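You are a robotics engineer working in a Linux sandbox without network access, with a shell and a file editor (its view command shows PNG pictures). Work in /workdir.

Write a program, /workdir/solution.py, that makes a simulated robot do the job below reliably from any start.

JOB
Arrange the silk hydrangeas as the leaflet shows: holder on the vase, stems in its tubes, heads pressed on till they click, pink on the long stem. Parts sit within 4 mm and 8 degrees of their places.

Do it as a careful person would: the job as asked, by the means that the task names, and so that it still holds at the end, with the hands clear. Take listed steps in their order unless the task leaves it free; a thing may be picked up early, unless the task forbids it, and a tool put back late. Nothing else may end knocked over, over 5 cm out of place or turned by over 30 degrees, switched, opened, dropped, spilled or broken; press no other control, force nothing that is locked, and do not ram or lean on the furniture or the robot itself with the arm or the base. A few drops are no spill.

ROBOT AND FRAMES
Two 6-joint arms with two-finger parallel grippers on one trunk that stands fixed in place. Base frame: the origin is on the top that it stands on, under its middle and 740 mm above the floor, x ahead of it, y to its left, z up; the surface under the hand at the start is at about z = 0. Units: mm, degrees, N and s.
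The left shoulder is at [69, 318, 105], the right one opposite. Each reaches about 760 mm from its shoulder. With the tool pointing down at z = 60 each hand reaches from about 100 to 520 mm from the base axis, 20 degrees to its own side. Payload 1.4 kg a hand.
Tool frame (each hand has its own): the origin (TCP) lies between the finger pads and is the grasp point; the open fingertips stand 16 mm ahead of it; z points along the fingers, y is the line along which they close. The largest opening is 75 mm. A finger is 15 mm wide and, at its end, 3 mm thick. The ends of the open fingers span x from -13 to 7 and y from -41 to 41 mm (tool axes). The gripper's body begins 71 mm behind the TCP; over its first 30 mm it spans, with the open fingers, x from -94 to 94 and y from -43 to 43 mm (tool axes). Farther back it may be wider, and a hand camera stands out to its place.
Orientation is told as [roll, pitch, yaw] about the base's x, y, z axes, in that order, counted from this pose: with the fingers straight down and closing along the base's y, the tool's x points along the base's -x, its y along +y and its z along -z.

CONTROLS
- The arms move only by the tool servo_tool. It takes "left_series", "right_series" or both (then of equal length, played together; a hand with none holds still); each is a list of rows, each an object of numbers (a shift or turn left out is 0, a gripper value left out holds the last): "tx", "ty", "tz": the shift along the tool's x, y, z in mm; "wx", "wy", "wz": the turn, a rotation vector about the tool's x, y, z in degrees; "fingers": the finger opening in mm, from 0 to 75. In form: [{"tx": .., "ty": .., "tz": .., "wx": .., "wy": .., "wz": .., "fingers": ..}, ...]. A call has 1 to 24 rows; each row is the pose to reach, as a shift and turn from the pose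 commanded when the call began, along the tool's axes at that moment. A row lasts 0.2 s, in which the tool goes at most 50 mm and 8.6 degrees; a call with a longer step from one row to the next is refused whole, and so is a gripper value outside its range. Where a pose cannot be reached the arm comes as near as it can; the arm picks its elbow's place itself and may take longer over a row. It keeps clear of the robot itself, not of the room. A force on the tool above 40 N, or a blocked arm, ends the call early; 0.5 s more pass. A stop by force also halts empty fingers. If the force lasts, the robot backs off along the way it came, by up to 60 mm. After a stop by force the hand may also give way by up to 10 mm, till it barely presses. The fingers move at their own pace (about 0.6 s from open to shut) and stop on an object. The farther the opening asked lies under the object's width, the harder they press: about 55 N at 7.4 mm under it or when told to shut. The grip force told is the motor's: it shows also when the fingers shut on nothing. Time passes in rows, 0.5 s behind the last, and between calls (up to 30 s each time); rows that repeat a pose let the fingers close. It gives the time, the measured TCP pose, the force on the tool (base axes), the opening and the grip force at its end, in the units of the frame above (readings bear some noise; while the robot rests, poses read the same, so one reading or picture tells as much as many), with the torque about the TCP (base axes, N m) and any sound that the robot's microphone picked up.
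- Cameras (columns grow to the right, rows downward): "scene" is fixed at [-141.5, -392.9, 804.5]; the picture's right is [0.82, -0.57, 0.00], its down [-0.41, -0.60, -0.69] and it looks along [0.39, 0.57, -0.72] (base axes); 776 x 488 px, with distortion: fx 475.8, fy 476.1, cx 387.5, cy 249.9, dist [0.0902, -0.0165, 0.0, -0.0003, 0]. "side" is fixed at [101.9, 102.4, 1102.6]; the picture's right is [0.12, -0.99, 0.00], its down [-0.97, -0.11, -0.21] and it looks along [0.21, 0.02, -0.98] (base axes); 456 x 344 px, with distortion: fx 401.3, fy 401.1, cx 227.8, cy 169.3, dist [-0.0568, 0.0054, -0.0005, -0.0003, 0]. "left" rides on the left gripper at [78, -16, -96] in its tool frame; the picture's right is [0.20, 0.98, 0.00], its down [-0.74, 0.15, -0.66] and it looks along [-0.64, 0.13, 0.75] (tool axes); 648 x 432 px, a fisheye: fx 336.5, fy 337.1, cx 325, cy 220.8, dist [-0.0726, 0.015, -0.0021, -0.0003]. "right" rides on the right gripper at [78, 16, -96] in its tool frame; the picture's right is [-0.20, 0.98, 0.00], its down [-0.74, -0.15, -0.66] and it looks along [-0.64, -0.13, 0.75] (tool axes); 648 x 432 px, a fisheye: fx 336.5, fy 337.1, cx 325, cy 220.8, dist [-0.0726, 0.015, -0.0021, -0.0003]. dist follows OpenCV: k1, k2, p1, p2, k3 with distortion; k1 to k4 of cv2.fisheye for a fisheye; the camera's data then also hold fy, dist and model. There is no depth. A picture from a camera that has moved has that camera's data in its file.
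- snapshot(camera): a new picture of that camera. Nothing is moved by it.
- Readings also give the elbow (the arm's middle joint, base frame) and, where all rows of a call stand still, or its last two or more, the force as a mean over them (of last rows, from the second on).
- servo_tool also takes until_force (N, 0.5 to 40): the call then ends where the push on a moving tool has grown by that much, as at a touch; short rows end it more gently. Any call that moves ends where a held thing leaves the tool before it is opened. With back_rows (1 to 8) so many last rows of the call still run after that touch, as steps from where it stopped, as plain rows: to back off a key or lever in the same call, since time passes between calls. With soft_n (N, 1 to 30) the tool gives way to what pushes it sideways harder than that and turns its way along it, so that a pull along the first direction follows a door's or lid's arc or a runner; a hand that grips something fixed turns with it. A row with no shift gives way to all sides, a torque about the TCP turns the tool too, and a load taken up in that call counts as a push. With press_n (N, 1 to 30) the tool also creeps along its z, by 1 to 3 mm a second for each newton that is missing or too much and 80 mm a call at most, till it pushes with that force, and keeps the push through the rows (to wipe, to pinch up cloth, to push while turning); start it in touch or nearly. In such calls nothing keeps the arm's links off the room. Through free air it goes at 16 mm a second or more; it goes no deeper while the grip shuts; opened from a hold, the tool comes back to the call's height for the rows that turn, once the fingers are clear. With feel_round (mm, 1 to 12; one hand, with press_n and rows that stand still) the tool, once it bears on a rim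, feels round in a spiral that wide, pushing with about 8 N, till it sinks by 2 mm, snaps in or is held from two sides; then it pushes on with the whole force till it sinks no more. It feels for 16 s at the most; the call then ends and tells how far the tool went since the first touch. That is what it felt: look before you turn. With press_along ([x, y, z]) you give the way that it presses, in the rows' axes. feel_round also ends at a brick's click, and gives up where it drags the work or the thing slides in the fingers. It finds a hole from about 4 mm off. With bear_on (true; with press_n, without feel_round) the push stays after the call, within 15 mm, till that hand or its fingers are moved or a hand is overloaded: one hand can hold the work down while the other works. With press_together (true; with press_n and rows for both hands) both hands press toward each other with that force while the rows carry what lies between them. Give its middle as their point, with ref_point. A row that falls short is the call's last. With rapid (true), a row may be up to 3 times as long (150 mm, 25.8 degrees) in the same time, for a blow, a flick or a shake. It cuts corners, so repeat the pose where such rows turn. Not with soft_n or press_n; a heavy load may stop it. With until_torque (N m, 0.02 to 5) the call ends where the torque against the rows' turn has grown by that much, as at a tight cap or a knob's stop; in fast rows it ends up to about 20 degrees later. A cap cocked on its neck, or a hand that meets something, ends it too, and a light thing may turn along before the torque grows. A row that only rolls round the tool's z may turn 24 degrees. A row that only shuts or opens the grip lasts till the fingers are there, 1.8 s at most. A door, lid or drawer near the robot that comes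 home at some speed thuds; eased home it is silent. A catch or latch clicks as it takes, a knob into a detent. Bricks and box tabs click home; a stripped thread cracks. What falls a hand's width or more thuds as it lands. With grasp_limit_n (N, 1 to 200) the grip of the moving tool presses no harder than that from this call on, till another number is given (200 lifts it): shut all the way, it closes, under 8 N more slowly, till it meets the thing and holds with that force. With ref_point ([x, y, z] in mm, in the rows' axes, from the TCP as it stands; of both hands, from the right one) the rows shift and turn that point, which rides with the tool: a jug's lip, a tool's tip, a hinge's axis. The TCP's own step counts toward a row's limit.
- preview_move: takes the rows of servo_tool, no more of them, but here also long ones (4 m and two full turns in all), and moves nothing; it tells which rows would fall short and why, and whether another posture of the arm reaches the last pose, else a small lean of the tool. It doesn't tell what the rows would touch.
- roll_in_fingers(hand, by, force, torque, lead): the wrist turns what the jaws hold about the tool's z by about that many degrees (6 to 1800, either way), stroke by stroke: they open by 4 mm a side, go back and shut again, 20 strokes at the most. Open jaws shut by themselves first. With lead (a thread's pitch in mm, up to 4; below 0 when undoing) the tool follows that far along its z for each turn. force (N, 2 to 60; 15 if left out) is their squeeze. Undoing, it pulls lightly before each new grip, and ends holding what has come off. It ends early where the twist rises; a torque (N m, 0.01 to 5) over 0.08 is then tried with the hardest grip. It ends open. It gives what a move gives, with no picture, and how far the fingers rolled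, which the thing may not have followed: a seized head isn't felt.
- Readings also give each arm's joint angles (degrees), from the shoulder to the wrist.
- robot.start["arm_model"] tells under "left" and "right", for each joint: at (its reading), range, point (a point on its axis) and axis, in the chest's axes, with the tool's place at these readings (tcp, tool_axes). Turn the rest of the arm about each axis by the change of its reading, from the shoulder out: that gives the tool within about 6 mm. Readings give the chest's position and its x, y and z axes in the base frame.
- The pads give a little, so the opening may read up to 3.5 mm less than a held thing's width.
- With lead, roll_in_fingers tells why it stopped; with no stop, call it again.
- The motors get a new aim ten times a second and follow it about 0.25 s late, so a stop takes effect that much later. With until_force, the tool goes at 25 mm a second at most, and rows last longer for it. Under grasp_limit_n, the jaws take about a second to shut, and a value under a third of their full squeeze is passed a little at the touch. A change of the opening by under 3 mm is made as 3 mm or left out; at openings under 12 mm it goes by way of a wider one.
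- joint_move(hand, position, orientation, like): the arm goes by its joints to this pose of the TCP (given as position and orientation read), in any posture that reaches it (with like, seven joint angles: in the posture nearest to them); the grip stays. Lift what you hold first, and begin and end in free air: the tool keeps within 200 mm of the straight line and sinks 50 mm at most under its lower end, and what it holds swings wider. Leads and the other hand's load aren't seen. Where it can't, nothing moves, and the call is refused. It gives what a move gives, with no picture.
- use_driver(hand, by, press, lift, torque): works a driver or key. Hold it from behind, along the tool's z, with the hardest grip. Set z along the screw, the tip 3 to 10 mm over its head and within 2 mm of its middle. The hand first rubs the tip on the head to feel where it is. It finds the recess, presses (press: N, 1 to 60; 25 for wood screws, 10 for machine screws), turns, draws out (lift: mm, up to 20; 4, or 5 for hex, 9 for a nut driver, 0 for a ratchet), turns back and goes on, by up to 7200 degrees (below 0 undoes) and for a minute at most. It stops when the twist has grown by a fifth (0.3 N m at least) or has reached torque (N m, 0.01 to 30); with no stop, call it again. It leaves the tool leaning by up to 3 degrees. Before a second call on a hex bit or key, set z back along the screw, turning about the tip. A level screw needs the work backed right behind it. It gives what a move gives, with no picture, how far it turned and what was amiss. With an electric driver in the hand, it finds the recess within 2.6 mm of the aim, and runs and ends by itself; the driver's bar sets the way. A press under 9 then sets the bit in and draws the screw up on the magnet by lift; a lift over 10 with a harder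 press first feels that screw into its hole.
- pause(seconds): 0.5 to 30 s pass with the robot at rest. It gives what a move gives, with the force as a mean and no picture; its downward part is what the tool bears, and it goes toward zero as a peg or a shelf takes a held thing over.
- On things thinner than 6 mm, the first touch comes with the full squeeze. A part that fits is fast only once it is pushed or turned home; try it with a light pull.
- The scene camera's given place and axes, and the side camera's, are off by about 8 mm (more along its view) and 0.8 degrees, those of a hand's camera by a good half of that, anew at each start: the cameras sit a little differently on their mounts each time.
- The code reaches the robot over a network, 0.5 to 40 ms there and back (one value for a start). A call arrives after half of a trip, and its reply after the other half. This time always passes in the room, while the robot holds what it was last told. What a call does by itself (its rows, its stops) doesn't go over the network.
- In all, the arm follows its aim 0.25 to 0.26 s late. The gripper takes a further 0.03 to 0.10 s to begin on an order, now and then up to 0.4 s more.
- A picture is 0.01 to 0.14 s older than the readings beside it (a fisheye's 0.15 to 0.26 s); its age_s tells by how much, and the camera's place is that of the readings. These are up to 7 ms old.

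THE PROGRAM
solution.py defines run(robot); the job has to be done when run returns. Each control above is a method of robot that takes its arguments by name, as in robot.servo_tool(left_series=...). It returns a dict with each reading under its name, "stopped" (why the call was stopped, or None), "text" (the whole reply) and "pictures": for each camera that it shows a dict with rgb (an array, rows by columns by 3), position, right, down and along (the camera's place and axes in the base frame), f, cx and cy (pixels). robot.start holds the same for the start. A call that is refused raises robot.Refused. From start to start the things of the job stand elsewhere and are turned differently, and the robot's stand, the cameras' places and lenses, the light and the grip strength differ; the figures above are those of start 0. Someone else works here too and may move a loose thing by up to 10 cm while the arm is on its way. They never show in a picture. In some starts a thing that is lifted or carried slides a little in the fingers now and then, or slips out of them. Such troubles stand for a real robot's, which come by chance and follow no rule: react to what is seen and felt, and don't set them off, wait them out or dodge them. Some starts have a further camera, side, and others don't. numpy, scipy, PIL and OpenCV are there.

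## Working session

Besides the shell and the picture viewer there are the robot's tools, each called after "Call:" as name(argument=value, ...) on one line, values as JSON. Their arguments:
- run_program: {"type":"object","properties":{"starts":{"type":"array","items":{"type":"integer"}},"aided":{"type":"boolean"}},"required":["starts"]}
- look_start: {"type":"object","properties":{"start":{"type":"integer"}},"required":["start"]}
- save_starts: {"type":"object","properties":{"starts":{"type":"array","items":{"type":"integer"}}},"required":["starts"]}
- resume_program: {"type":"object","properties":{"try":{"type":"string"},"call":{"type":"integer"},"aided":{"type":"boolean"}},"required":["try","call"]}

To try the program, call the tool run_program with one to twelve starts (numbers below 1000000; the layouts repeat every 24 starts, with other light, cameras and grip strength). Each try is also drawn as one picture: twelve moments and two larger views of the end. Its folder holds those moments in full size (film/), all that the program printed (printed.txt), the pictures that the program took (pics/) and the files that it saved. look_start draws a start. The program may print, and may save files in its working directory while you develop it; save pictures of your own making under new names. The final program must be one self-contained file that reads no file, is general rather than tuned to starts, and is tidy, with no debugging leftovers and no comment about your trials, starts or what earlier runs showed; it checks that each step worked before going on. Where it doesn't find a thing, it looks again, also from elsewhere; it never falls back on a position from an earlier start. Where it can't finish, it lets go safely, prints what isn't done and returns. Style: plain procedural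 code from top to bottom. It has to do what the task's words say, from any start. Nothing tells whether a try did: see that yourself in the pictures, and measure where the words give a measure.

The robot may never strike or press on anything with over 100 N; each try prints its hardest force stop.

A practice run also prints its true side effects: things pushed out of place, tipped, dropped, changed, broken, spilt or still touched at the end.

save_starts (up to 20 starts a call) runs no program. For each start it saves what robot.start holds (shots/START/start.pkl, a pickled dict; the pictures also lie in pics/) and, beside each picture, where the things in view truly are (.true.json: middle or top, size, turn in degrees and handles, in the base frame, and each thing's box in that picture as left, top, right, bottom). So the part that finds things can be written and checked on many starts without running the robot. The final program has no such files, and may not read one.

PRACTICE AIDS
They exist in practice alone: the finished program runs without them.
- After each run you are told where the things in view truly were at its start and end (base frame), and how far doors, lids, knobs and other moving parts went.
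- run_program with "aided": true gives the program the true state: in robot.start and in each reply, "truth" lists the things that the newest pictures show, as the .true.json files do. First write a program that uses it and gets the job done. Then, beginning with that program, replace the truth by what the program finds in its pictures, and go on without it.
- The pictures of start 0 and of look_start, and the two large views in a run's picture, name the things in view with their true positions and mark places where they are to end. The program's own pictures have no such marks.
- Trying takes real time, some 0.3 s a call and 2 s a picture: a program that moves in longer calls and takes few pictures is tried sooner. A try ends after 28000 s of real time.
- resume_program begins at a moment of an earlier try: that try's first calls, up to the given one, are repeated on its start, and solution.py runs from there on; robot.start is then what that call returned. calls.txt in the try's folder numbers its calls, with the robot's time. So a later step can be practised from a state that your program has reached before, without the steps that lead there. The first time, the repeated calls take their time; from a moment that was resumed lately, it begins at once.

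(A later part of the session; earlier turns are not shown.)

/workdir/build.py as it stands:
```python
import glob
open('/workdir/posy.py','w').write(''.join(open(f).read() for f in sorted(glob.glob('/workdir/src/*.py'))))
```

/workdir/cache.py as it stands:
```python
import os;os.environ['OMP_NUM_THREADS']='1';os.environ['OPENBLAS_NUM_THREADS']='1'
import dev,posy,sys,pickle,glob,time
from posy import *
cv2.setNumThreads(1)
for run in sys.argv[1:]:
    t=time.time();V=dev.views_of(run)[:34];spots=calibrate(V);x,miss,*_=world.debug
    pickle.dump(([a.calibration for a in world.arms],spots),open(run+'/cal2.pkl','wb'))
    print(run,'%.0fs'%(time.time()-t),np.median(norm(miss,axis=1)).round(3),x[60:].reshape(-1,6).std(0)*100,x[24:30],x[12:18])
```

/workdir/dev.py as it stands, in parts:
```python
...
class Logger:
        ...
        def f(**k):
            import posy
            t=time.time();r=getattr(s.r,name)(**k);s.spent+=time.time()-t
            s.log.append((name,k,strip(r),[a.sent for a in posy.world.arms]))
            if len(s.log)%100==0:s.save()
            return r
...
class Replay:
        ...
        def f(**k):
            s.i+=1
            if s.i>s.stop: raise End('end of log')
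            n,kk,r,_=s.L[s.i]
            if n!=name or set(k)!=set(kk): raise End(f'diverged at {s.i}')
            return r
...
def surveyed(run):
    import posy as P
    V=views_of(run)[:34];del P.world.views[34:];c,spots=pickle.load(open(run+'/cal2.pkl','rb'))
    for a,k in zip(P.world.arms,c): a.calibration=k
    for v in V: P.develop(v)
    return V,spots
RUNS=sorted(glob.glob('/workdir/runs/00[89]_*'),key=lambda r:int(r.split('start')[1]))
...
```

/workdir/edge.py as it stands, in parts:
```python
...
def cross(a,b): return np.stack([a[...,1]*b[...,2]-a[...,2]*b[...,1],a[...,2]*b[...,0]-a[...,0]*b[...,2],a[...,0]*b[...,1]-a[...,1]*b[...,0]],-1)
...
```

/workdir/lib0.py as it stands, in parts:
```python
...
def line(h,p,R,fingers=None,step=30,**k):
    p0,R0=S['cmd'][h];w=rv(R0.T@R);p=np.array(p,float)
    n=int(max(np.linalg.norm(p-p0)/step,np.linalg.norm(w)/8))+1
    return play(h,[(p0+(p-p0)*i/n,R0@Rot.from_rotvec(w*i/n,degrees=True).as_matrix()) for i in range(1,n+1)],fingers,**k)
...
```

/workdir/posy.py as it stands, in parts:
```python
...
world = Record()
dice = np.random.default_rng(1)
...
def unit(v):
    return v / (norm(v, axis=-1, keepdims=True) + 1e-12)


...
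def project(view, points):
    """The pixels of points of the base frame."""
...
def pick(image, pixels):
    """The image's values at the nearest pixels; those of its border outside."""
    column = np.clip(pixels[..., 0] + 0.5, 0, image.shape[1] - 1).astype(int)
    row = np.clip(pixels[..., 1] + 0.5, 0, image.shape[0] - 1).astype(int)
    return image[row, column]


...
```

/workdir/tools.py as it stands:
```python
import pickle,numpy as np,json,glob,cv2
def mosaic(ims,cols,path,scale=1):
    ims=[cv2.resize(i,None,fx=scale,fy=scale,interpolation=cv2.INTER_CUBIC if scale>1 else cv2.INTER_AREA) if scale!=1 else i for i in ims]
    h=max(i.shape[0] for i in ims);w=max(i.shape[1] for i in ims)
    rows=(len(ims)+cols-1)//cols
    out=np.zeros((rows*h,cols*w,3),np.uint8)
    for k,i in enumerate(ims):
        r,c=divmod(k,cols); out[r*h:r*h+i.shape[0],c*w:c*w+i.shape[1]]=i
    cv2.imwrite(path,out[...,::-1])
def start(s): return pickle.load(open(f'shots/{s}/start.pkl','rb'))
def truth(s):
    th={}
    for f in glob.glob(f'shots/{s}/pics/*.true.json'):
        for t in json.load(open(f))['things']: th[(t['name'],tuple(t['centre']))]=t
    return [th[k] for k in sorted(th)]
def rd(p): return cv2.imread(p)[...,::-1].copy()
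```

```bash
cd /workdir && cat edge.py geo.py g_holder.py g_stem.py; python build.py; (python cache.py runs/008_start0 runs/008_start1 runs/008_start4 runs/009_start2 runs/009_start3 runs/009_start5 > tmp/c1.txt &  python cache.py runs/009_start6 runs/009_start7 runs/009_start8 runs/009_start10 runs/009_start11 > tmp/c2.txt; wait); cat tmp/c1.txt tmp/c2.txt
```

```text
from geo import *
from sfm import tri
def unit(a): a=np.asarray(a,float);return a/(np.linalg.norm(a,axis=-1,keepdims=True)+1e-12)
def cross(a,b): return np.stack([a[...,1]*b[...,2]-a[...,2]*b[...,1],a[...,2]*b[...,0]-a[...,0]*b[...,2],a[...,0]*b[...,1]-a[...,1]*b[...,0]],-1)
def contour(rods,eye):
    "rods: (a,b,r,nside,nend_a,nend_b)"
    P=[];N=[];T=[];vis=[]
    for a,b,r,ns,na,nb in rods:
        u=unit(b-a);e=eye-a;e=e-(e@u)*u;d=np.linalg.norm(e);e/=d;w=cross(u,e);c=min(r/d,1)
        t=((np.arange(ns)+.5)/max(ns,1))[:,None]
        for s in (-1,1):
            n=c*e+s*np.sqrt(1-c*c)*w;P.append(a+t*(b-a)+r*n);N.append(np.tile(n,(ns,1)));T.append(np.tile(u,(ns,1)));vis.append(np.full(ns,d>r*1.5))
        for ctr,m,s in ((a,na,-1),(b,nb,1)):
            f=(np.arange(m)[:,None]+.5)*2*np.pi/max(m,1);n=np.cos(f)*e+np.sin(f)*w;p=ctr+r*n
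            P.append(p);N.append(n+s*u);T.append(cross(u,n));vis.append((((eye-p)*n).sum(1)>0)|((eye-ctr)@u*s>0))
    return np.vstack(P),np.vstack(T),np.vstack(N),np.hstack(vis)
def hidden(rods,eye,P,shrink=0.3):
    D=unit(eye-P);hid=np.zeros(len(P),bool)
    for a,b,r,*_ in rods:
        L=np.linalg.norm(b-a);u=(b-a)/L;o=P-a;oz=o@u;dz=D@u+1e-9;o=o-oz[:,None]*u;d=D-dz[:,None]*u
        A=(d*d).sum(1)+1e-12;B=(o*d).sum(1);disc=B*B-A*((o*o).sum(1)-(r-shrink)**2);s=np.sqrt(np.maximum(disc,0))
        z0,z1=(shrink-oz)/dz,(L-shrink-oz)/dz
        lo=np.maximum.reduce([(-B-s)/A,np.minimum(z0,z1),np.zeros(len(P))]);hi=np.minimum((-B+s)/A,np.maximum(z0,z1))
        hid|=(disc>0)&(hi>lo)
    return hid
def fmask(v):
    if 'blind' not in v:
        v['blind']=cv2.dilate(cv2.imread(f"tmp/mask_{v['cam']}.png",0),np.ones((7,7)))>0 if v['cam'] in BASE else np.zeros(v['rgb'].shape[:2],bool)
        v['smooth']=cv2.GaussianBlur(v['rgb'].astype(np.float32),(0,0),0.6)
    return v['blind']
def search(v,rods,rng,cls=None):
    P,T,N,vis=contour(rods,v['p']);vis&=~hidden(rods,v['p'],P);uv=proj(v,P)+v.get('shift',0)
    t=unit(proj(v,P+T*.1)-proj(v,P));n=np.c_[t[:,1],-t[:,0]];n*=np.sign(((proj(v,P+N*.1)-proj(v,P))*n).sum(1))[:,None]
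    H,W=v['rgb'].shape[:2];vis&=(uv[:,0]>3)&(uv[:,0]<W-4)&(uv[:,1]>3)&(uv[:,1]<H-4)
    ij=np.clip(uv.round().astype(int),0,[W-1,H-1]);vis&=~fmask(v)[ij[:,1],ij[:,0]]
    s=np.arange(-rng-2,rng+2.01,.25);g=uv[:,None]+s[None,:,None]*n[:,None]
    pr=np.mean([sample(v['smooth'],g+o*t[:,None]) for o in (-1,0,1)],0)
    d=np.linalg.norm(pr[:,12:-4]-pr[:,4:-12],axis=2);s=s[8:-8];peak=np.zeros_like(d,bool);peak[:,1:-1]=(d[:,1:-1]>=d[:,2:])&(d[:,1:-1]>d[:,:-2])
    sc=np.sqrt(d)*peak*(d>6)*np.exp(-.5*(s/rng)**2)
    if cls is not None:
        c=cls(pr);sc=sc*np.clip(c[:,:-16]-c[:,16:],0,1)
    k=np.clip(sc.argmax(1),1,len(s)-2);i=np.arange(len(k));a,b,c=d[i,k-1],d[i,k],d[i,k+1]
    off=s[k]+.125*np.clip((c-a)/(2*b-a-c+1e-6),-1,1)
    return uv+n*off[:,None],n,vis,vis&(sc[i,k]>.5),off
def fit(V,make,x,sig,rngs=(6,4,3,2,2),cls=None,shift=0.7):
    x=np.array(x,float);x0=x.copy();sig=np.array(sig,float);m=len(x);sh=np.zeros((len(V),2))
    for rng in rngs:
        for v,s in zip(V,sh): v['shift']=s
        ob=[search(v,make(x),rng,cls) for v in V]
        def res(x):
            r=make(x);return np.concatenate([((proj(v,contour(r,v['p'])[0])-o[0])*o[1]).sum(1)[o[3]] for v,o in zip(V,ob)])
        r=res(x);J=np.array([(res(x+np.eye(m)[k]*.01)-r)/.01 for k in range(m)]).T
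        Js=np.zeros((len(r),2*len(V)));i=0
        for k,o in enumerate(ob): n=o[1][o[3]];Js[i:i+len(n),2*k:2*k+2]=n;i+=len(n)
        J=np.c_[J,Js];r=r+Js@sh.ravel();pw=np.r_[1/sig**2,np.full(2*len(V),1/shift**2)];z=np.r_[x-x0,sh.ravel()];dz=np.zeros(len(z))
        for _ in range(6):
            w=1/(1+((r+J@dz)/(.3*rng))**2)**2/(.25*rng)**2;Nn=(J.T*w)@J+np.diag(pw);dz=-np.linalg.solve(Nn,(J.T*w)@r+pw*z)
        x=x+dz[:m];sh=sh+dz[m:].reshape(-1,2);e=r+J@dz
    return x,np.sqrt(np.diag(np.linalg.inv(Nn)))[:m],(np.abs(e)<.8).sum()/sum(o[2].sum() for o in ob),sh
def draw(v,rods,X,half,size=370,up=(0,0,1.)):
    w=dict(v);w['cx']=v['cx']+v.get('shift',[0,0])[0];w['cy']=v['cy']+v.get('shift',[0,0])[1]
    c=persp(w,X,half,size,up);P,T,N,vis=contour(rods,v['p']);vis&=~hidden(rods,v['p'],P)
    for u in proj(c,P[vis]): cv2.circle(c['rgb'],tuple((u*8).astype(int)),9,(0,255,255),-1,cv2.LINE_AA,3)
    return c['rgb']
from lib0 import *
from tools import *
def views(path):
    L=pickle.load(open(path,'rb'));V=[];last=None;prev=None
    for i,(n,k,r,c) in enumerate(L):
        if 'left_position' in r: last=r
        for cam,p in r.get('pictures',{}).items():
            v=dict(p);v['cam']=cam;v['i']=i;v['r']=last;v['cmd']=c
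            R=np.array([p['right'],p['down'],p['along']]).T;u,_,w=np.linalg.svd(R);v['R']=u@w;v['p']=np.array(p['position'],float)
            if cam in BASE: v['q']=joints(last,cam)
            V.append(v)
    return V
def proj_cam(v,X):
    x,y,z=X[...,0],X[...,1],X[...,2];k=v['dist']
    if v['model']=='fisheye':
        r=np.hypot(x,y)+1e-9;t=np.arctan2(r,z);t2=t*t
        s=t*(1+t2*(k[0]+t2*(k[1]+t2*(k[2]+t2*k[3]))))/r;a,b=x*s,y*s
    else:
        x=x/z;y=y/z;r2=x*x+y*y;s=1+r2*(k[0]+r2*(k[1]+r2*k[4]))
        a=x*s+2*k[2]*x*y+k[3]*(r2+2*x*x);b=y*s+k[2]*(r2+2*y*y)+2*k[3]*x*y
    return np.stack([v['cx']+v['f']*a,v['cy']+v['fy']*b],-1)
def proj(v,X): return proj_cam(v,(np.asarray(X,float)-v['p'])@v['R'])
def ray_cam(v,uv):
    uv=np.asarray(uv,float);a=(uv[...,0]-v['cx'])/v['f'];b=(uv[...,1]-v['cy'])/v['fy'];k=v['dist']
    if v['model']=='fisheye':
        d=np.hypot(a,b)+1e-9;t=d.copy()
        for _ in range(8):
            t2=t*t;t=d/(1+t2*(k[0]+t2*(k[1]+t2*(k[2]+t2*k[3]))))
        return np.stack([a/d*np.sin(t),b/d*np.sin(t),np.cos(t)],-1)
    x,y=a,b
    for _ in range(12):
        r2=x*x+y*y;s=1+r2*(k[0]+r2*(k[1]+r2*k[4]))
        x,y=(a-2*k[2]*x*y-k[3]*(r2+2*x*x))/s,(b-k[2]*(r2+2*y*y)-2*k[3]*x*y)/s
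    d=np.stack([x,y,np.ones_like(x)],-1);return d/np.linalg.norm(d,axis=-1,keepdims=True)
def ray(v,uv): return ray_cam(v,uv)@v['R'].T
def orth(M): u,_,w=np.linalg.svd(M);return u@w
def nominal(h):
    s=1 if h=='right' else -1
    return np.array([78.2,16.2*s,-96.35]),orth(np.array([[-0.2031*s,0.9792,0],[-0.7392,-0.1532*s,-0.6559],[-0.6422,-0.1333*s,0.7549]]).T)
def rotv(w): return cv2.Rodrigues(np.radians(np.asarray(w,float)))[0]
def sample(img,uv):
    uv=np.asarray(uv,np.float32);sh=uv.shape[:-1];m=uv.reshape(-1,sh[-1],2) if uv.ndim>2 else uv[None]
    return cv2.remap(img,m,None,cv2.INTER_LINEAR,borderMode=cv2.BORDER_REPLICATE).reshape(sh+img.shape[2:])
def persp(v,X,half,size=300,up=(0,0,1.)):
    "upright pinhole crop about X; returns image and its camera"
    X=np.array(X,float);a=X-v['p'];d=np.linalg.norm(a);a/=d;r=np.cross(a,up);r/=np.linalg.norm(r);R=np.c_[r,np.cross(a,r),a]
    c=dict(p=v['p'],R=R,f=size/2*d/half,fy=size/2*d/half,cx=(size-1)/2,cy=(size-1)/2,dist=[0]*5,model='radial')
    uv=np.stack(np.meshgrid(np.arange(size),np.arange(size)),-1);m=proj(v,v['p']+100*ray(c,uv)).astype(np.float32)
    c['rgb']=cv2.remap(v['rgb'],m,None,cv2.INTER_CUBIC);return c
def sees(v,X,m=30):
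    u=proj(v,X);Y=(np.array(X)-v['p'])@v['R']
    if Y[2]<0 or not(m<u[0]<648-m and m<u[1]<432-m): return False
    f=cv2.dilate(cv2.imread(f"tmp/mask_{v['cam']}.png",0),np.ones((m,m)));return f[int(u[1]),int(u[0])]==0
from edge import *
V,x,X=pickle.load(open('runs/005_start9/cal.pkl','rb'));T=(235,-39,35)
W=[V[k] for k in [80,48,79,76,71,70,81,69,58,68,63,57,62,77,59,66,65,54]]
cs=[persp(W[k],T,45,370) for k in (0,2,9)]
mouth=[tri(np.array([c['p'] for c in cs]),np.array([ray(c,u) for c,u in zip(cs,us)])) for us in [[(165,66),(159,63),(153,66)],[(67,196),(80,174),(85,171)],[(247,202),(252,167),(255,149)]]]
print(mouth,[np.linalg.norm(mouth[i]-mouth[i-1]) for i in range(3)])
def make(x):
    c=x[:3];R=rotv([x[3],x[4],0]);z=R[:,2];rods=[(c-z*x[5],c-z*.7,x[6],0,40,40)]
    for k in range(3):
        az,r,h,tl=x[8+4*k:12+4*k];e=R@rz(az)[:,0];m=c+e*r+z*h;u=z*np.cos(np.radians(tl))+e*np.sin(np.radians(tl))
        rods.append((m-u*36,m,x[7],10,0,14))
    return rods
x0=[232,-35,24,0,0,10,29,7]
for m in mouth: d=m-[232,-35,24];x0+=[np.degrees(np.arctan2(d[1],d[0])),np.hypot(*d[:2]),d[2],18]
x,sd,q,sh=fit(W,make,x0,[3]*20,(3,3,3,2,2,1.5,1.5,1.5));print(x,sd,q)
mosaic([draw(v,make(x),T,45) for v in W[:10]],5,'tmp/a.png')
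from edge import *
V,x,X=pickle.load(open('runs/005_start9/cal.pkl','rb'))
def green(p): return np.clip(((p[...,1]-p[...,0])/(p[...,1]+p[...,0]+10)+0.02)/0.08,0,1)
ims=[]
def T3(T,half,obs): 
    cs=[persp(V[k],T,half,370) for k,_ in obs];return tri(np.array([c['p'] for c in cs]),np.array([ray(c,u) for c,(k,u) in zip(cs,obs)]))
T=(235,622,25)
foot=T3(T,60,[(37,(188,86)),(40,(276,116)),(39,(168,342)),(38,(118,322))]);tip=T3(T,60,[(40,(196,300)),(39,(93,29)),(35,(108,23)),(38,(136,20))])
print(foot,tip,np.linalg.norm(tip-foot))
def make(x):
    a,b=x[:3],x[3:6];u=unit(b-a);return [(a,b-u*(x[7]+8),x[6],24,10,0),(b-u*(x[7]+2),b-u*x[7],x[8],1,0,10),(b-u*x[7],b,x[9],3,0,8)]
W=[v for v in V if sees(v,T,30) and np.linalg.norm(v['p']-T)<400]
x,sd,q,sh=fit(W,make,[*foot,*tip,3.6,10,4.5,2.2],[2]*6+[1,2,1,1],(4,3,3,2,2,1.5,1.5),green);print(len(W),x,sd,q,np.linalg.norm(x[:3]-x[3:6]),unit(x[3:6]-x[:3]))
ims+=[draw(v,make(x),(x[:3]+x[3:6])/2,55) for v in W[:3]]+[draw(v,make(x),x[3:6]-unit(x[3:6]-x[:3])*10,15) for v in W[:2]]
a,b=x[:3],x[3:6];u=unit(b-a)
l1=T3(T,60,[(40,(135,262)),(39,(42,205)),(35,(43,199)),(38,(56,180))]);l2=T3(T,60,[(39,(211,169)),(35,(212,179)),(38,(222,187))])
for l in (l1,l2): d=l-a;print('leaf',d@u,d-(d@u)*u,np.linalg.norm(d-(d@u)*u))
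T=(417,617,21)
tip=T3(T,75,[(37,(157,153)),(41,(196,144)),(38,(281,188)),(39,(252,166)),(36,(292,209))]);att=T3(T,75,[(37,(226,297)),(41,(188,302)),(38,(98,268)),(39,(125,280)),(36,(82,252))])
l1=T3(T,75,[(37,(105,283)),(41,(63,253)),(38,(58,160)),(39,(47,190))]);l2=T3(T,75,[(37,(238,188)),(41,(186,205)),(38,(107,159)),(39,(140,176))])
foot=tip+unit(att-tip)*136;print(tip,att,np.linalg.norm(tip-att))
W=[v for v in V if sees(v,T,30) and np.linalg.norm(v['p']-T)<400]
x,sd,q,sh=fit(W,make,[*foot,*tip,3.6,10,4.5,2.2],[2]*6+[1,2,1,1],(6,4,3,3,2,2,1.5,1.5),green);print(len(W),x,sd,q,np.linalg.norm(x[:3]-x[3:6]),unit(x[3:6]-x[:3]))
a,b=x[:3],x[3:6];u=unit(b-a)
for l in (l1,l2,att): d=l-a;print('leaf',d@u,d-(d@u)*u,np.linalg.norm(d-(d@u)*u))
ims+=[draw(v,make(x),(x[:3]+x[3:6])/2,75) for v in W[:5]]
T=(370,207,45)
def vase(x):
    c=np.array(x[:3]);z=np.array([0,0,1.]);return [(c-z*x[4]-z*.1,c-z*x[4],x[3],0,0,40),(c-z*x[6]-z*.1+z*0,c-z*x[6],x[5],0,0,40)]
for h in BASE:
  W=[v for v in V if sees(v,(370,207,80),40) and np.linalg.norm(v['p']-T)<330 and v['cam']==h]
  mk=lambda x:[(np.array(x[:3])-[0,0,.1],np.array(x[:3]),x[3],0,0,40),(np.array(x[:3])-[0,0,.1+x[5]],np.array(x[:3])-[0,0,x[5]],x[4],0,0,40)]
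  x,sd,q,sh=fit(W,mk,[370,209,79,24,30,0],[3,3,3,2,2,1],(8,6,4,3,2,2,1.5));print(h,len(W),x,sd,q)
  ims+=[draw(v,mk(x),T,70) for v in W[:3]]
mosaic(ims[:15],5,'tmp/a.png')
runs/008_start0 21s 0.231 [4.06 3.85 2.73 3.49 3.25 3.4 ] [ 0.22  1.05  0.02  0.15 -0.09  0.  ] [0.16 0.1  0.1  0.1  0.13 0.07]
runs/008_start1 21s 0.289 [4.23 3.01 2.8  2.84 4.16 3.94] [ 0.7  -0.34 -0.73  0.1   0.31  0.  ] [0.16 0.1  0.1  0.1  0.11 0.06]
runs/008_start4 21s 0.292 [5.25 4.13 2.87 4.04 5.13 4.45] [ 0.37 -0.95 -0.72 -0.1  -0.3   0.  ] [0.15 0.1  0.1  0.1  0.13 0.08]
runs/009_start2 14s 0.241 [ 5.54  3.08  3.27  3.54 10.16  7.13] [-0.04  2.73  1.49 -0.09  0.24 -0.  ] [0.16 0.1  0.1  0.1  0.09 0.06]
runs/009_start3 21s 0.295 [5.06 4.58 2.65 3.04 4.25 4.1 ] [ 0.42 -0.26  0.09  0.13 -0.19  0.  ] [0.15 0.1  0.1  0.1  0.13 0.07]
runs/009_start5 20s 0.292 [4.44 3.02 2.5  3.3  4.31 3.96] [ 0.57 -2.49 -0.18 -0.04  0.03  0.  ] [0.16 0.1  0.1  0.1  0.12 0.07]
runs/009_start6 19s 0.272 [3.74 3.16 2.52 3.26 2.45 3.14] [-0.57 -0.13  0.71 -0.05 -0.02 -0.  ] [0.15 0.1  0.1  0.1  0.11 0.08]
runs/009_start7 17s 0.287 [4.77 2.65 2.51 2.47 3.42 3.49] [ 0.77 -3.16 -0.68 -0.15 -0.15  0.  ] [0.16 0.1  0.1  0.1  0.14 0.06]
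runs/009_start8 19s 0.26 [4.01 2.92 2.35 3.06 3.96 3.25] [-0.16 -0.25  0.54 -0.16  0.27 -0.  ] [0.16 0.1  0.1  0.1  0.12 0.08]
runs/009_start10 16s 0.244 [5.64 3.63 3.51 4.54 9.46 7.9 ] [-1.5   3.15  2.9  -0.01  0.57 -0.  ] [0.14 0.1  0.1  0.1  0.09 0.08]
runs/009_start11 15s 0.242 [5.56 2.8  1.94 3.51 5.22 5.26] [ 0.2   0.45  0.   -0.12  0.03 -0.  ] [0.15 0.1  0.1  0.1  0.11 0.08]
```

```bash
cd /workdir && python -c "
import tools,json
for t in tools.truth(0): print(json.dumps(t)[:600])
"; ls runs; ls runs/009_start2 | head -20
```

```text
{"name": "hydrangea head", "centre": [281.0, -180.0, 56.0], "size": [56.0, 54.0, 71.0], "yaw": -74.0, "tilt": 0, "foot_top_z": [20.0, 91.0]}
{"name": "hydrangea head", "centre": [361.0, -27.0, 56.0], "size": [56.0, 54.0, 71.0], "yaw": -74.0, "tilt": 0, "foot_top_z": [20.0, 91.0]}
{"name": "hydrangea head", "centre": [396.0, -147.0, 56.0], "size": [56.0, 54.0, 71.0], "yaw": -74.0, "tilt": 0, "foot_top_z": [20.0, 91.0]}
{"name": "long flower stem", "centre": [356.0, 425.0, 38.0], "size": [49.0, 59.0, 136.0], "yaw": -86.0, "tilt": 50, "foot_top_z": [-24.0, 101.0], "box": [30, 230, 145, 322]}
{"name": "parts board", "centre": [320.0, -101.0, 15.0], "size": [240.0, 250.0, 29.0], "yaw": -74.0, "tilt": 0, "foot_top_z": [0.0, 29.0]}
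{"name": "parts board", "centre": [335.0, 507.0, 17.0], "size": [240.0, 250.0, 34.0], "yaw": -74.0, "tilt": 0, "foot_top_z": [0.0, 34.0], "box": [39, 88, 312, 332]}
{"name": "posy vase", "centre": [410.0, 173.0, 40.0], "size": [108.0, 108.0, 80.0], "yaw": -176.0, "tilt": 0, "foot_top_z": [0.0, 80.0], "box": [-28, 196, 17, 285]}
{"name": "short flower stem", "centre": [234.0, 376.0, 20.0], "size": [49.0, 59.0, 99.0], "yaw": -145.0, "tilt": 57, "foot_top_z": [-27.0, 68.0], "box": [-20, 84, 83, 190]}
{"name": "short flower stem", "centre": [238.0, 459.0, 25.0], "size": [49.0, 59.0, 99.0], "yaw": -97.0, "tilt": 51, "foot_top_z": [-27.0, 77.0], "box": [34, 88, 170, 190]}
{"name": "stem holder", "centre": [199.0, -215.0, 31.0], "size": [58.0, 58.0, 54.0], "yaw": -128.0, "tilt": 11, "foot_top_z": [-3.0, 66.0]}
003_start9
004_start9
005_start9
006_start9
007_start0
007_start1
007_start2
007_start3
007_start4
007_start5
008_start0
008_start1
008_start4
009_start10
009_start11
009_start2
009_start3
009_start5
009_start6
009_start7
009_start8
cal2.pkl
calls.txt
err.pkl
film
film.png
lm.pkl
log.pkl
pics
printed.txt
solution.py
```

View /workdir/start0/pics/000_scene.png

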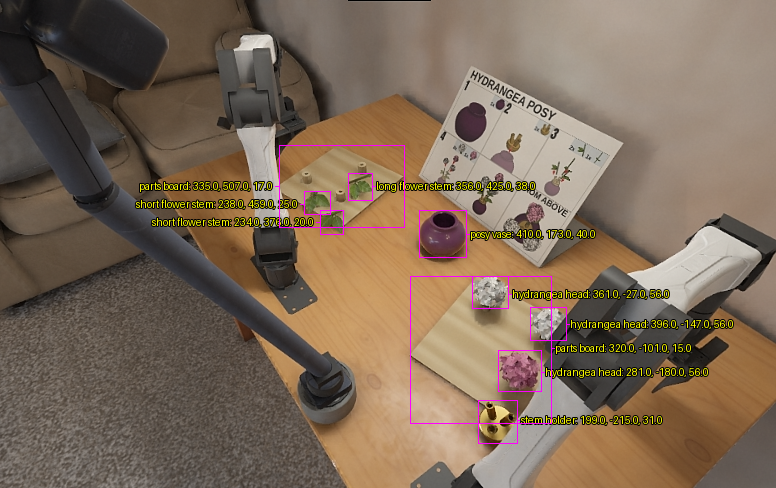

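```bash
cd /workdir && cat > t7.py <<'E'
import dev,tools,sys
from posy import *
V,spots=dev.surveyed(dev.RUNS[int(sys.argv[1])])
tools.mosaic([v.rgb[::-1,::-1] for v in V[:17]],5,'tmp/a.png',0.6)
tools.mosaic([v.rgb[::-1,::-1] for v in V[17:]],5,'tmp/b.png',0.6)
E
python t7.py 0
```

```text
(no output)
```

View /workdir/tmp/a.png

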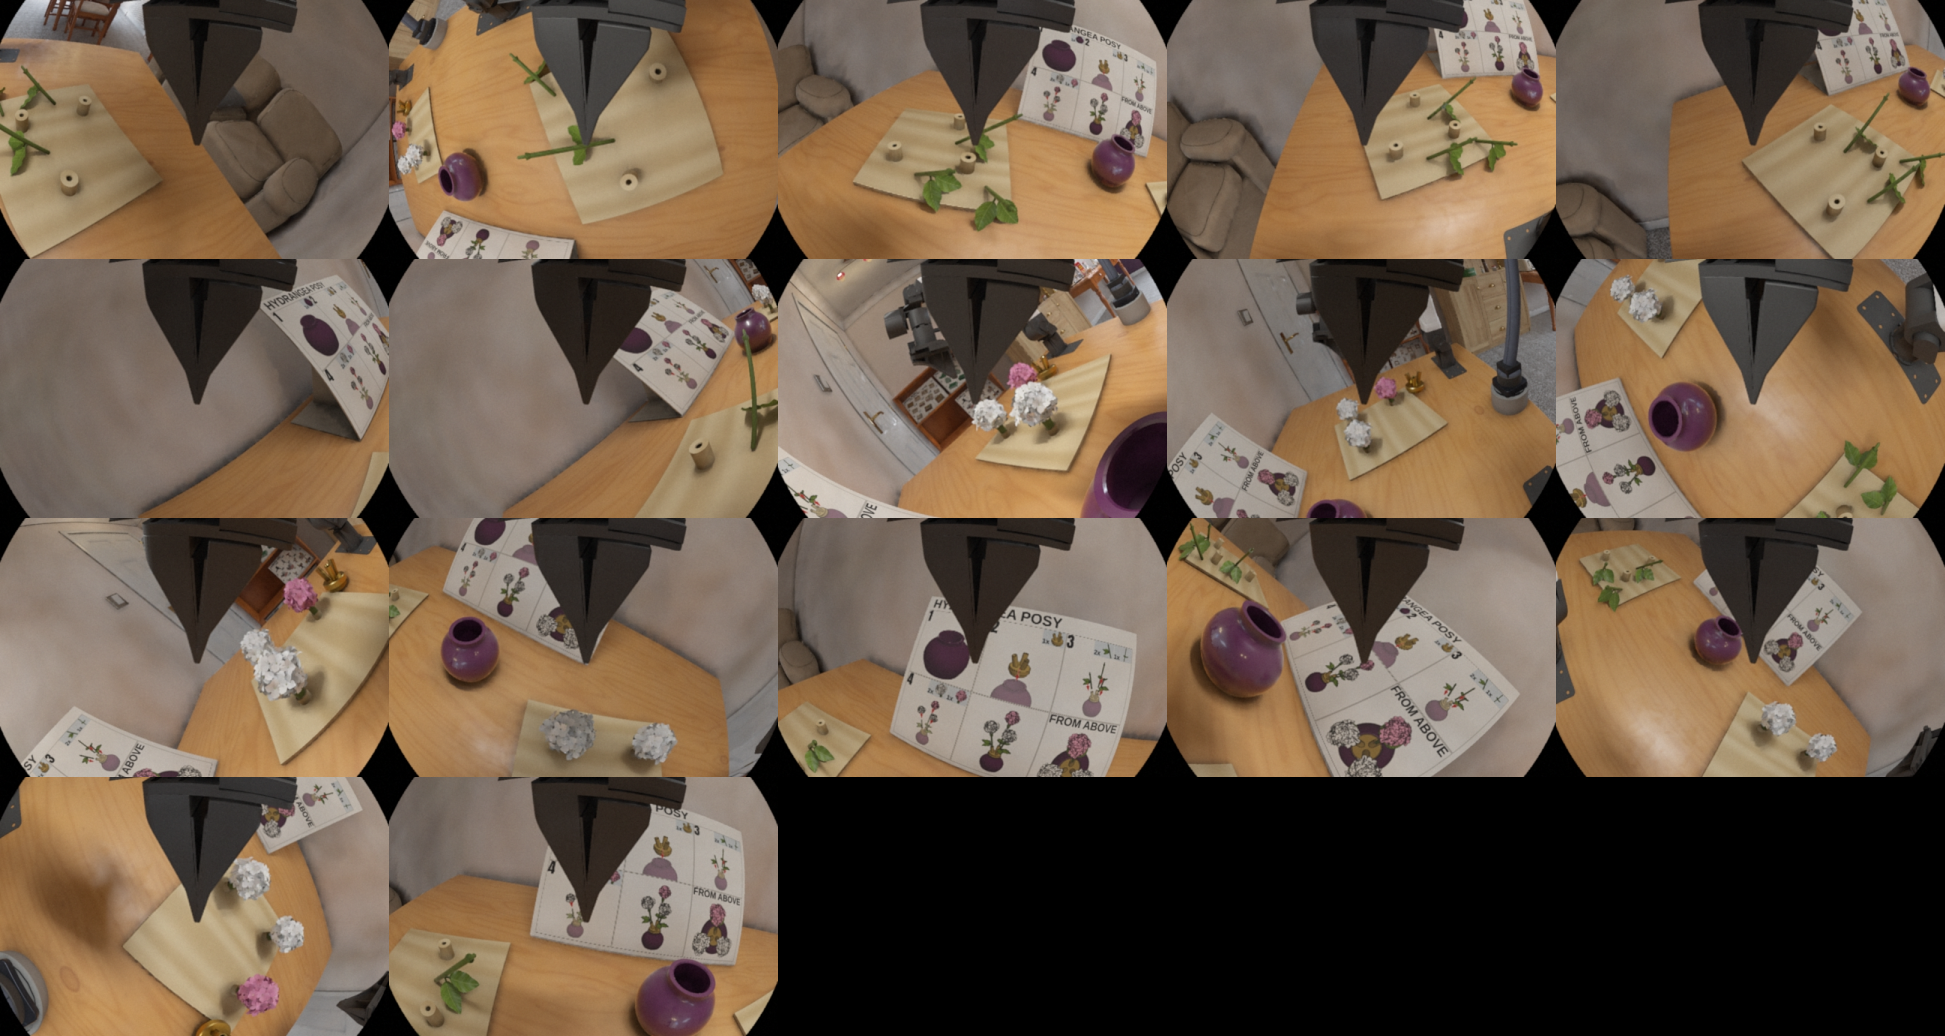

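View /workdir/tmp/b.png

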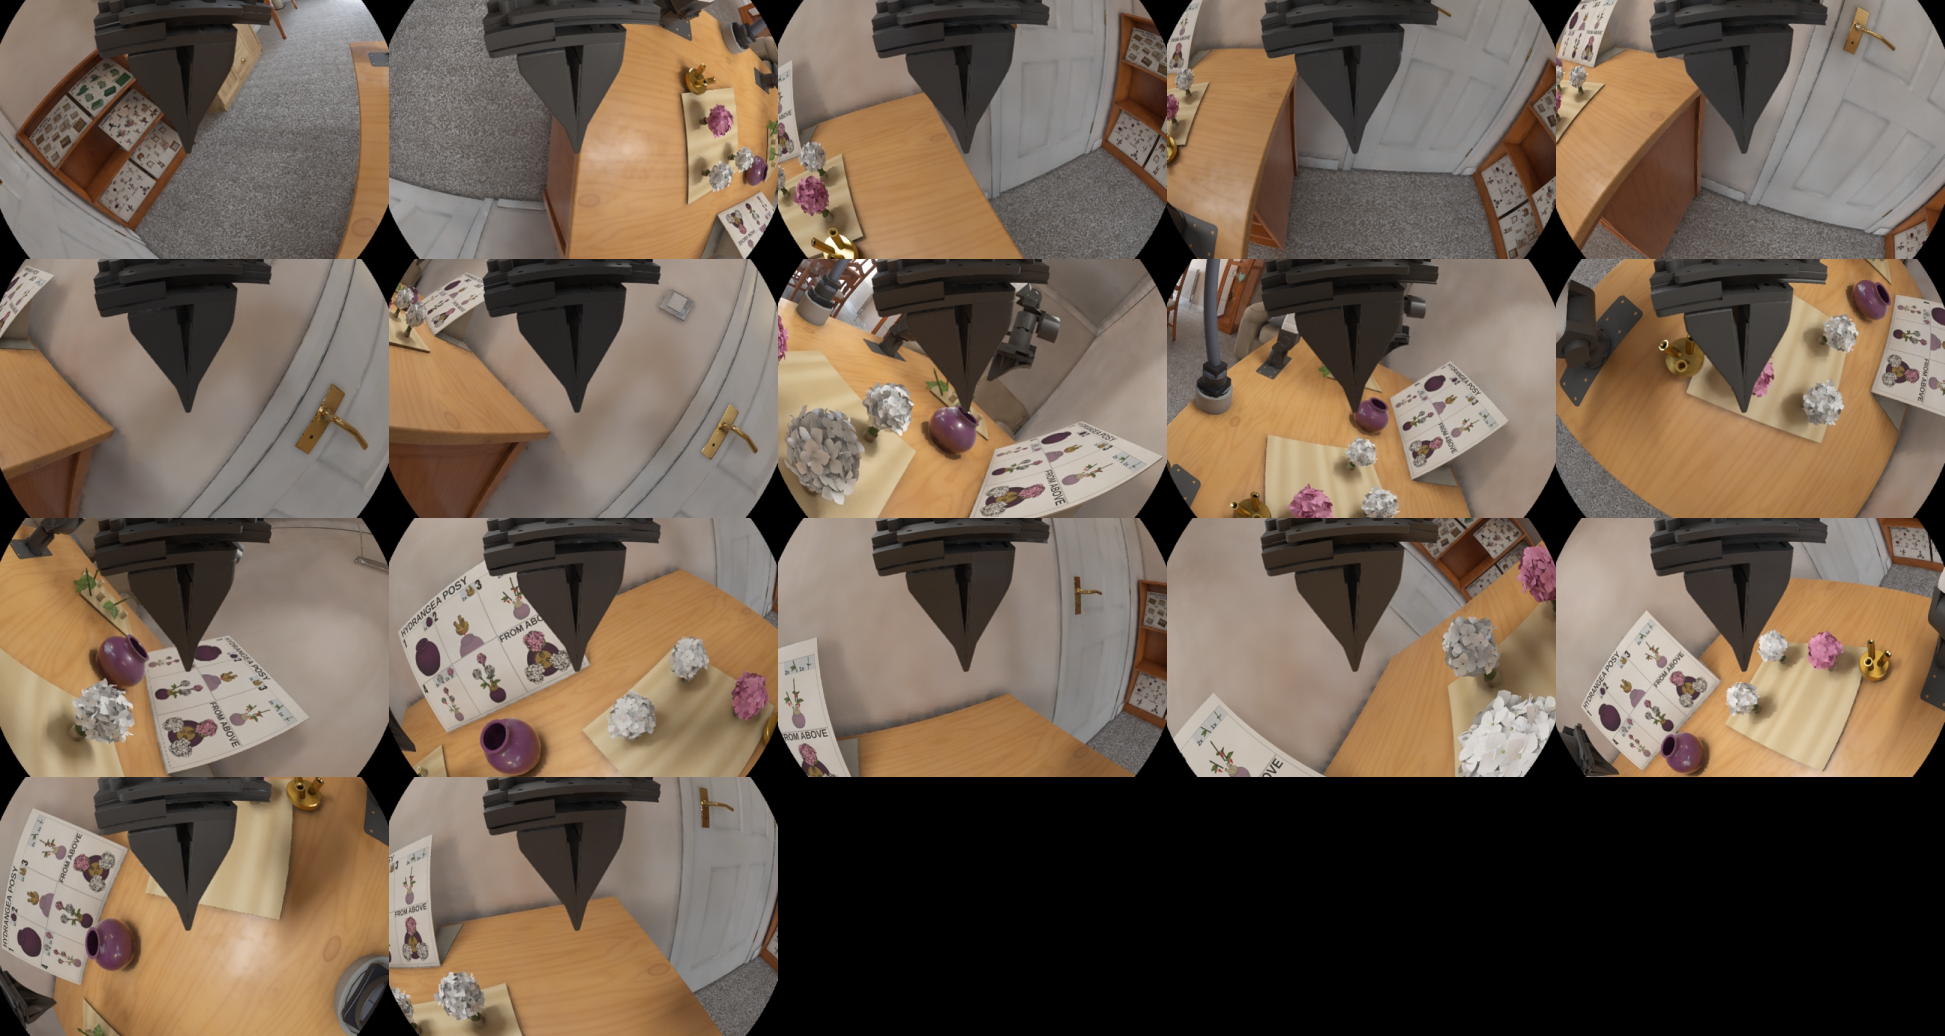

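```bash
cd /workdir && cat >> dev.py <<'E'
def crop(view,X,half,size=300,up=(0,0,1.),img=None):
    "upright pinhole crop about X; returns image and a function mapping points to its pixels"
    import posy as P
    eye=view.camera[:3,3];X=np.array(X,float);a=X-eye;d=np.linalg.norm(a);a/=d;r=P.unit(np.cross(a,up));R=np.c_[r,np.cross(a,r),a];f=size/2*d/half
    uv=(np.stack(np.meshgrid(np.arange(size),np.arange(size)),-1)-(size-1)/2)/f
    m=P.project(view,eye+100*np.concatenate([uv,np.ones((size,size,1))],-1)@R.T).astype(np.float32)
    def to(p): y=(p-eye)@R;return y[...,:2]/y[...,2:]*f+(size-1)/2
    return cv2.remap(view.rgb if img is None else img,m,None,cv2.INTER_CUBIC),to
def seeing(V,X,far=600):
    import posy as P
    X=np.array(X,float);W=[v for v in V if P.pick(v.clear,P.project(v,X)) and np.linalg.norm(v.camera[:3,3]-X)<far]
    return sorted(W,key=lambda v:np.linalg.norm(v.camera[:3,3]-X))
E
cat > t7.py <<'E'
import dev,tools,sys
from posy import *
ims=[]
for i in (0,3):
  V,spots=dev.surveyed(dev.RUNS[i])
  for k in (12,13,16,28):
    ims.append(V[k].rgb[::-1,::-1])
tools.mosaic([ims[k] for k in (0,1,4,5)],2,'tmp/a.png',1.4)
E
python t7.py 0; ls pics tmp | head -50
```

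```text
pics:

tmp:
a.png
b.png
c.png
c1.txt
c2.txt
lash.pkl
mask_left.png
mask_right.png
med_left.png
med_right.png
o1
o2
```

View /workdir/tmp/a.png

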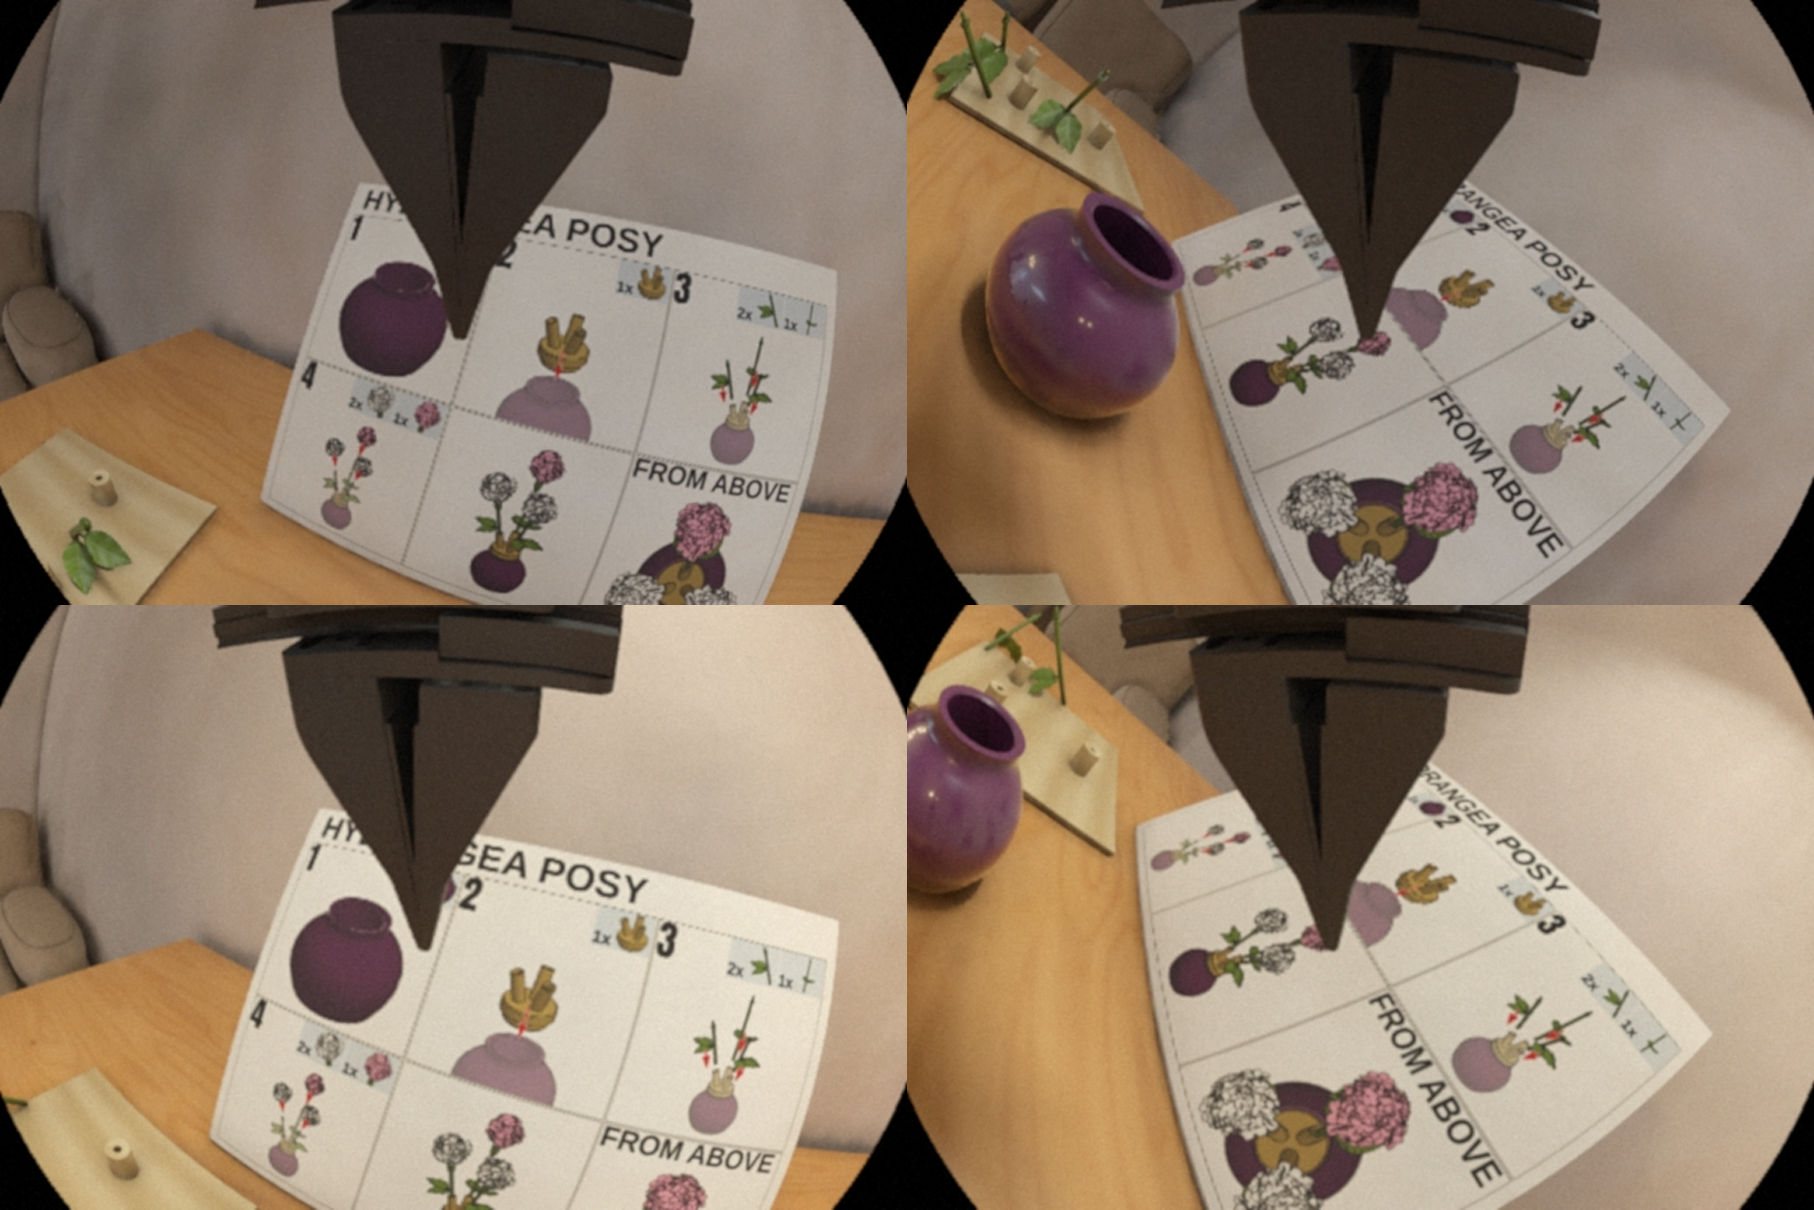

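```bash
cd /workdir && cat > t7.py <<'E'
import dev,tools,sys,pickle
from posy import *
S={}
def feat(rgb):
    l=np.log(rgb.astype(np.float32)+6);return np.stack([l[...,0]-l[...,1],l[...,2]-l[...,1],l[...,1]],-1)
for run in dev.RUNS:
  V,spots=dev.surveyed(run);T=dev.truth(run)
  g=np.stack(np.meshgrid(np.arange(100,500,8.),np.arange(-450,600,8.),[0.]),-1).reshape(-1,3)
  for arm in world.arms:
    px=[]
    for v in V:
        if v.arm is not arm: continue
        v.f=feat(cv2.GaussianBlur(v.rgb,(0,0),.8));u=project(v,g);ok=pick(v.clear,u)&(norm(g-v.camera[:3,3],axis=1)<450);px.append(pick(v.f,u)[ok])
    px=np.vstack(px);m=np.median(px,0)
    for r in (.3,.2,.12,.08,.08): m=np.median(px[norm((px-m)[:,:2],axis=1)<r],0)
    print(run[-8:],arm.name,m)
    S.setdefault('table',[]).append((px-m)[::20])
    for t in T:
        c=np.array(t['centre']);n=t['name']
        if 'head' in n: c=c+[0,0,8];r=18
        elif 'vase' in n: r=35
        elif 'holder' in n: r=14;c=c-[0,0,8]
        elif 'stem' in n: r=25
        else: continue
        for v in dev.seeing(V,c,450):
            if v.arm is not arm: continue
            u=project(v,c+r*unit(dice.normal(size=(60,3))));S.setdefault(n.split()[-1],[]).append((pick(v.f,u)-m)[pick(v.clear,u)])
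    for v in V:
        if v.arm is arm: S.setdefault('all',[]).append((v.f[v.clear]-m)[::300])
ims=[]
for k,p in S.items():
    p=np.vstack(p)
    for a,b,ra,rb in ((0,1,(-.9,.7),(-1.,1.2)),(2,1,(-2.5,1),(-1.,1.2))):
        h=np.histogram2d(p[:,b],p[:,a],(110,80),(rb,ra))[0][::-1];im=cv2.applyColorMap((255*np.log1p(h)/np.log1p(h.max())).astype(np.uint8),cv2.COLORMAP_INFERNO)[...,::-1]
        im=cv2.resize(im,None,fx=4,fy=4,interpolation=0)
        for x in np.arange(-2.4,1.3,.2 if a==0 else .4): X=int((x-ra[0])/(ra[1]-ra[0])*320);cv2.line(im,(X,0),(X,440),(90,90,90) if abs(x)>.01 else (0,255,0));cv2.putText(im,'%.1f'%x,(X,435),0,.35,(255,255,255))
        for y in np.arange(-1,1.3,.2): Y=int(440-(y-rb[0])/2.2*440);cv2.line(im,(0,Y),(320,Y),(90,90,90) if abs(y)>.01 else (0,255,0));cv2.putText(im,'%.1f'%y,(0,Y),0,.35,(255,255,255))
        cv2.putText(im,k,(100,20),0,.6,(255,255,255));ims.append(im)
tools.mosaic(ims[::2]+ims[1::2],6,'tmp/a.png')
E
python t7.py
```

```text
8_start0 left [ 0.28 -0.43  4.91]
8_start0 right [ 0.29 -0.44  4.94]
8_start1 left [ 0.32 -0.43  5.04]
8_start1 right [ 0.27 -0.4   4.88]
9_start2 left [ 0.21 -0.36  5.03]
9_start2 right [ 0.22 -0.37  5.15]
9_start3 left [ 0.27 -0.48  5.08]
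9_start3 right [ 0.27 -0.48  4.96]
8_start4 left [ 0.24 -0.38  5.09]
8_start4 right [ 0.23 -0.41  5.16]
9_start5 left [ 0.24 -0.41  5.14]
9_start5 right [ 0.22 -0.42  5.06]
9_start6 left [ 0.21 -0.42  5.08]
9_start6 right [ 0.25 -0.42  5.09]
9_start7 left [ 0.25 -0.41  5.18]
9_start7 right [ 0.17 -0.29  5.24]
9_start8 left [ 0.26 -0.37  4.87]
9_start8 right [ 0.29 -0.37  5.13]
_start10 left [ 0.23 -0.41  5.12]
_start10 right [ 0.22 -0.38  5.11]
_start11 left [ 0.28 -0.43  5.11]
_start11 right [ 0.32 -0.47  5.03]
```

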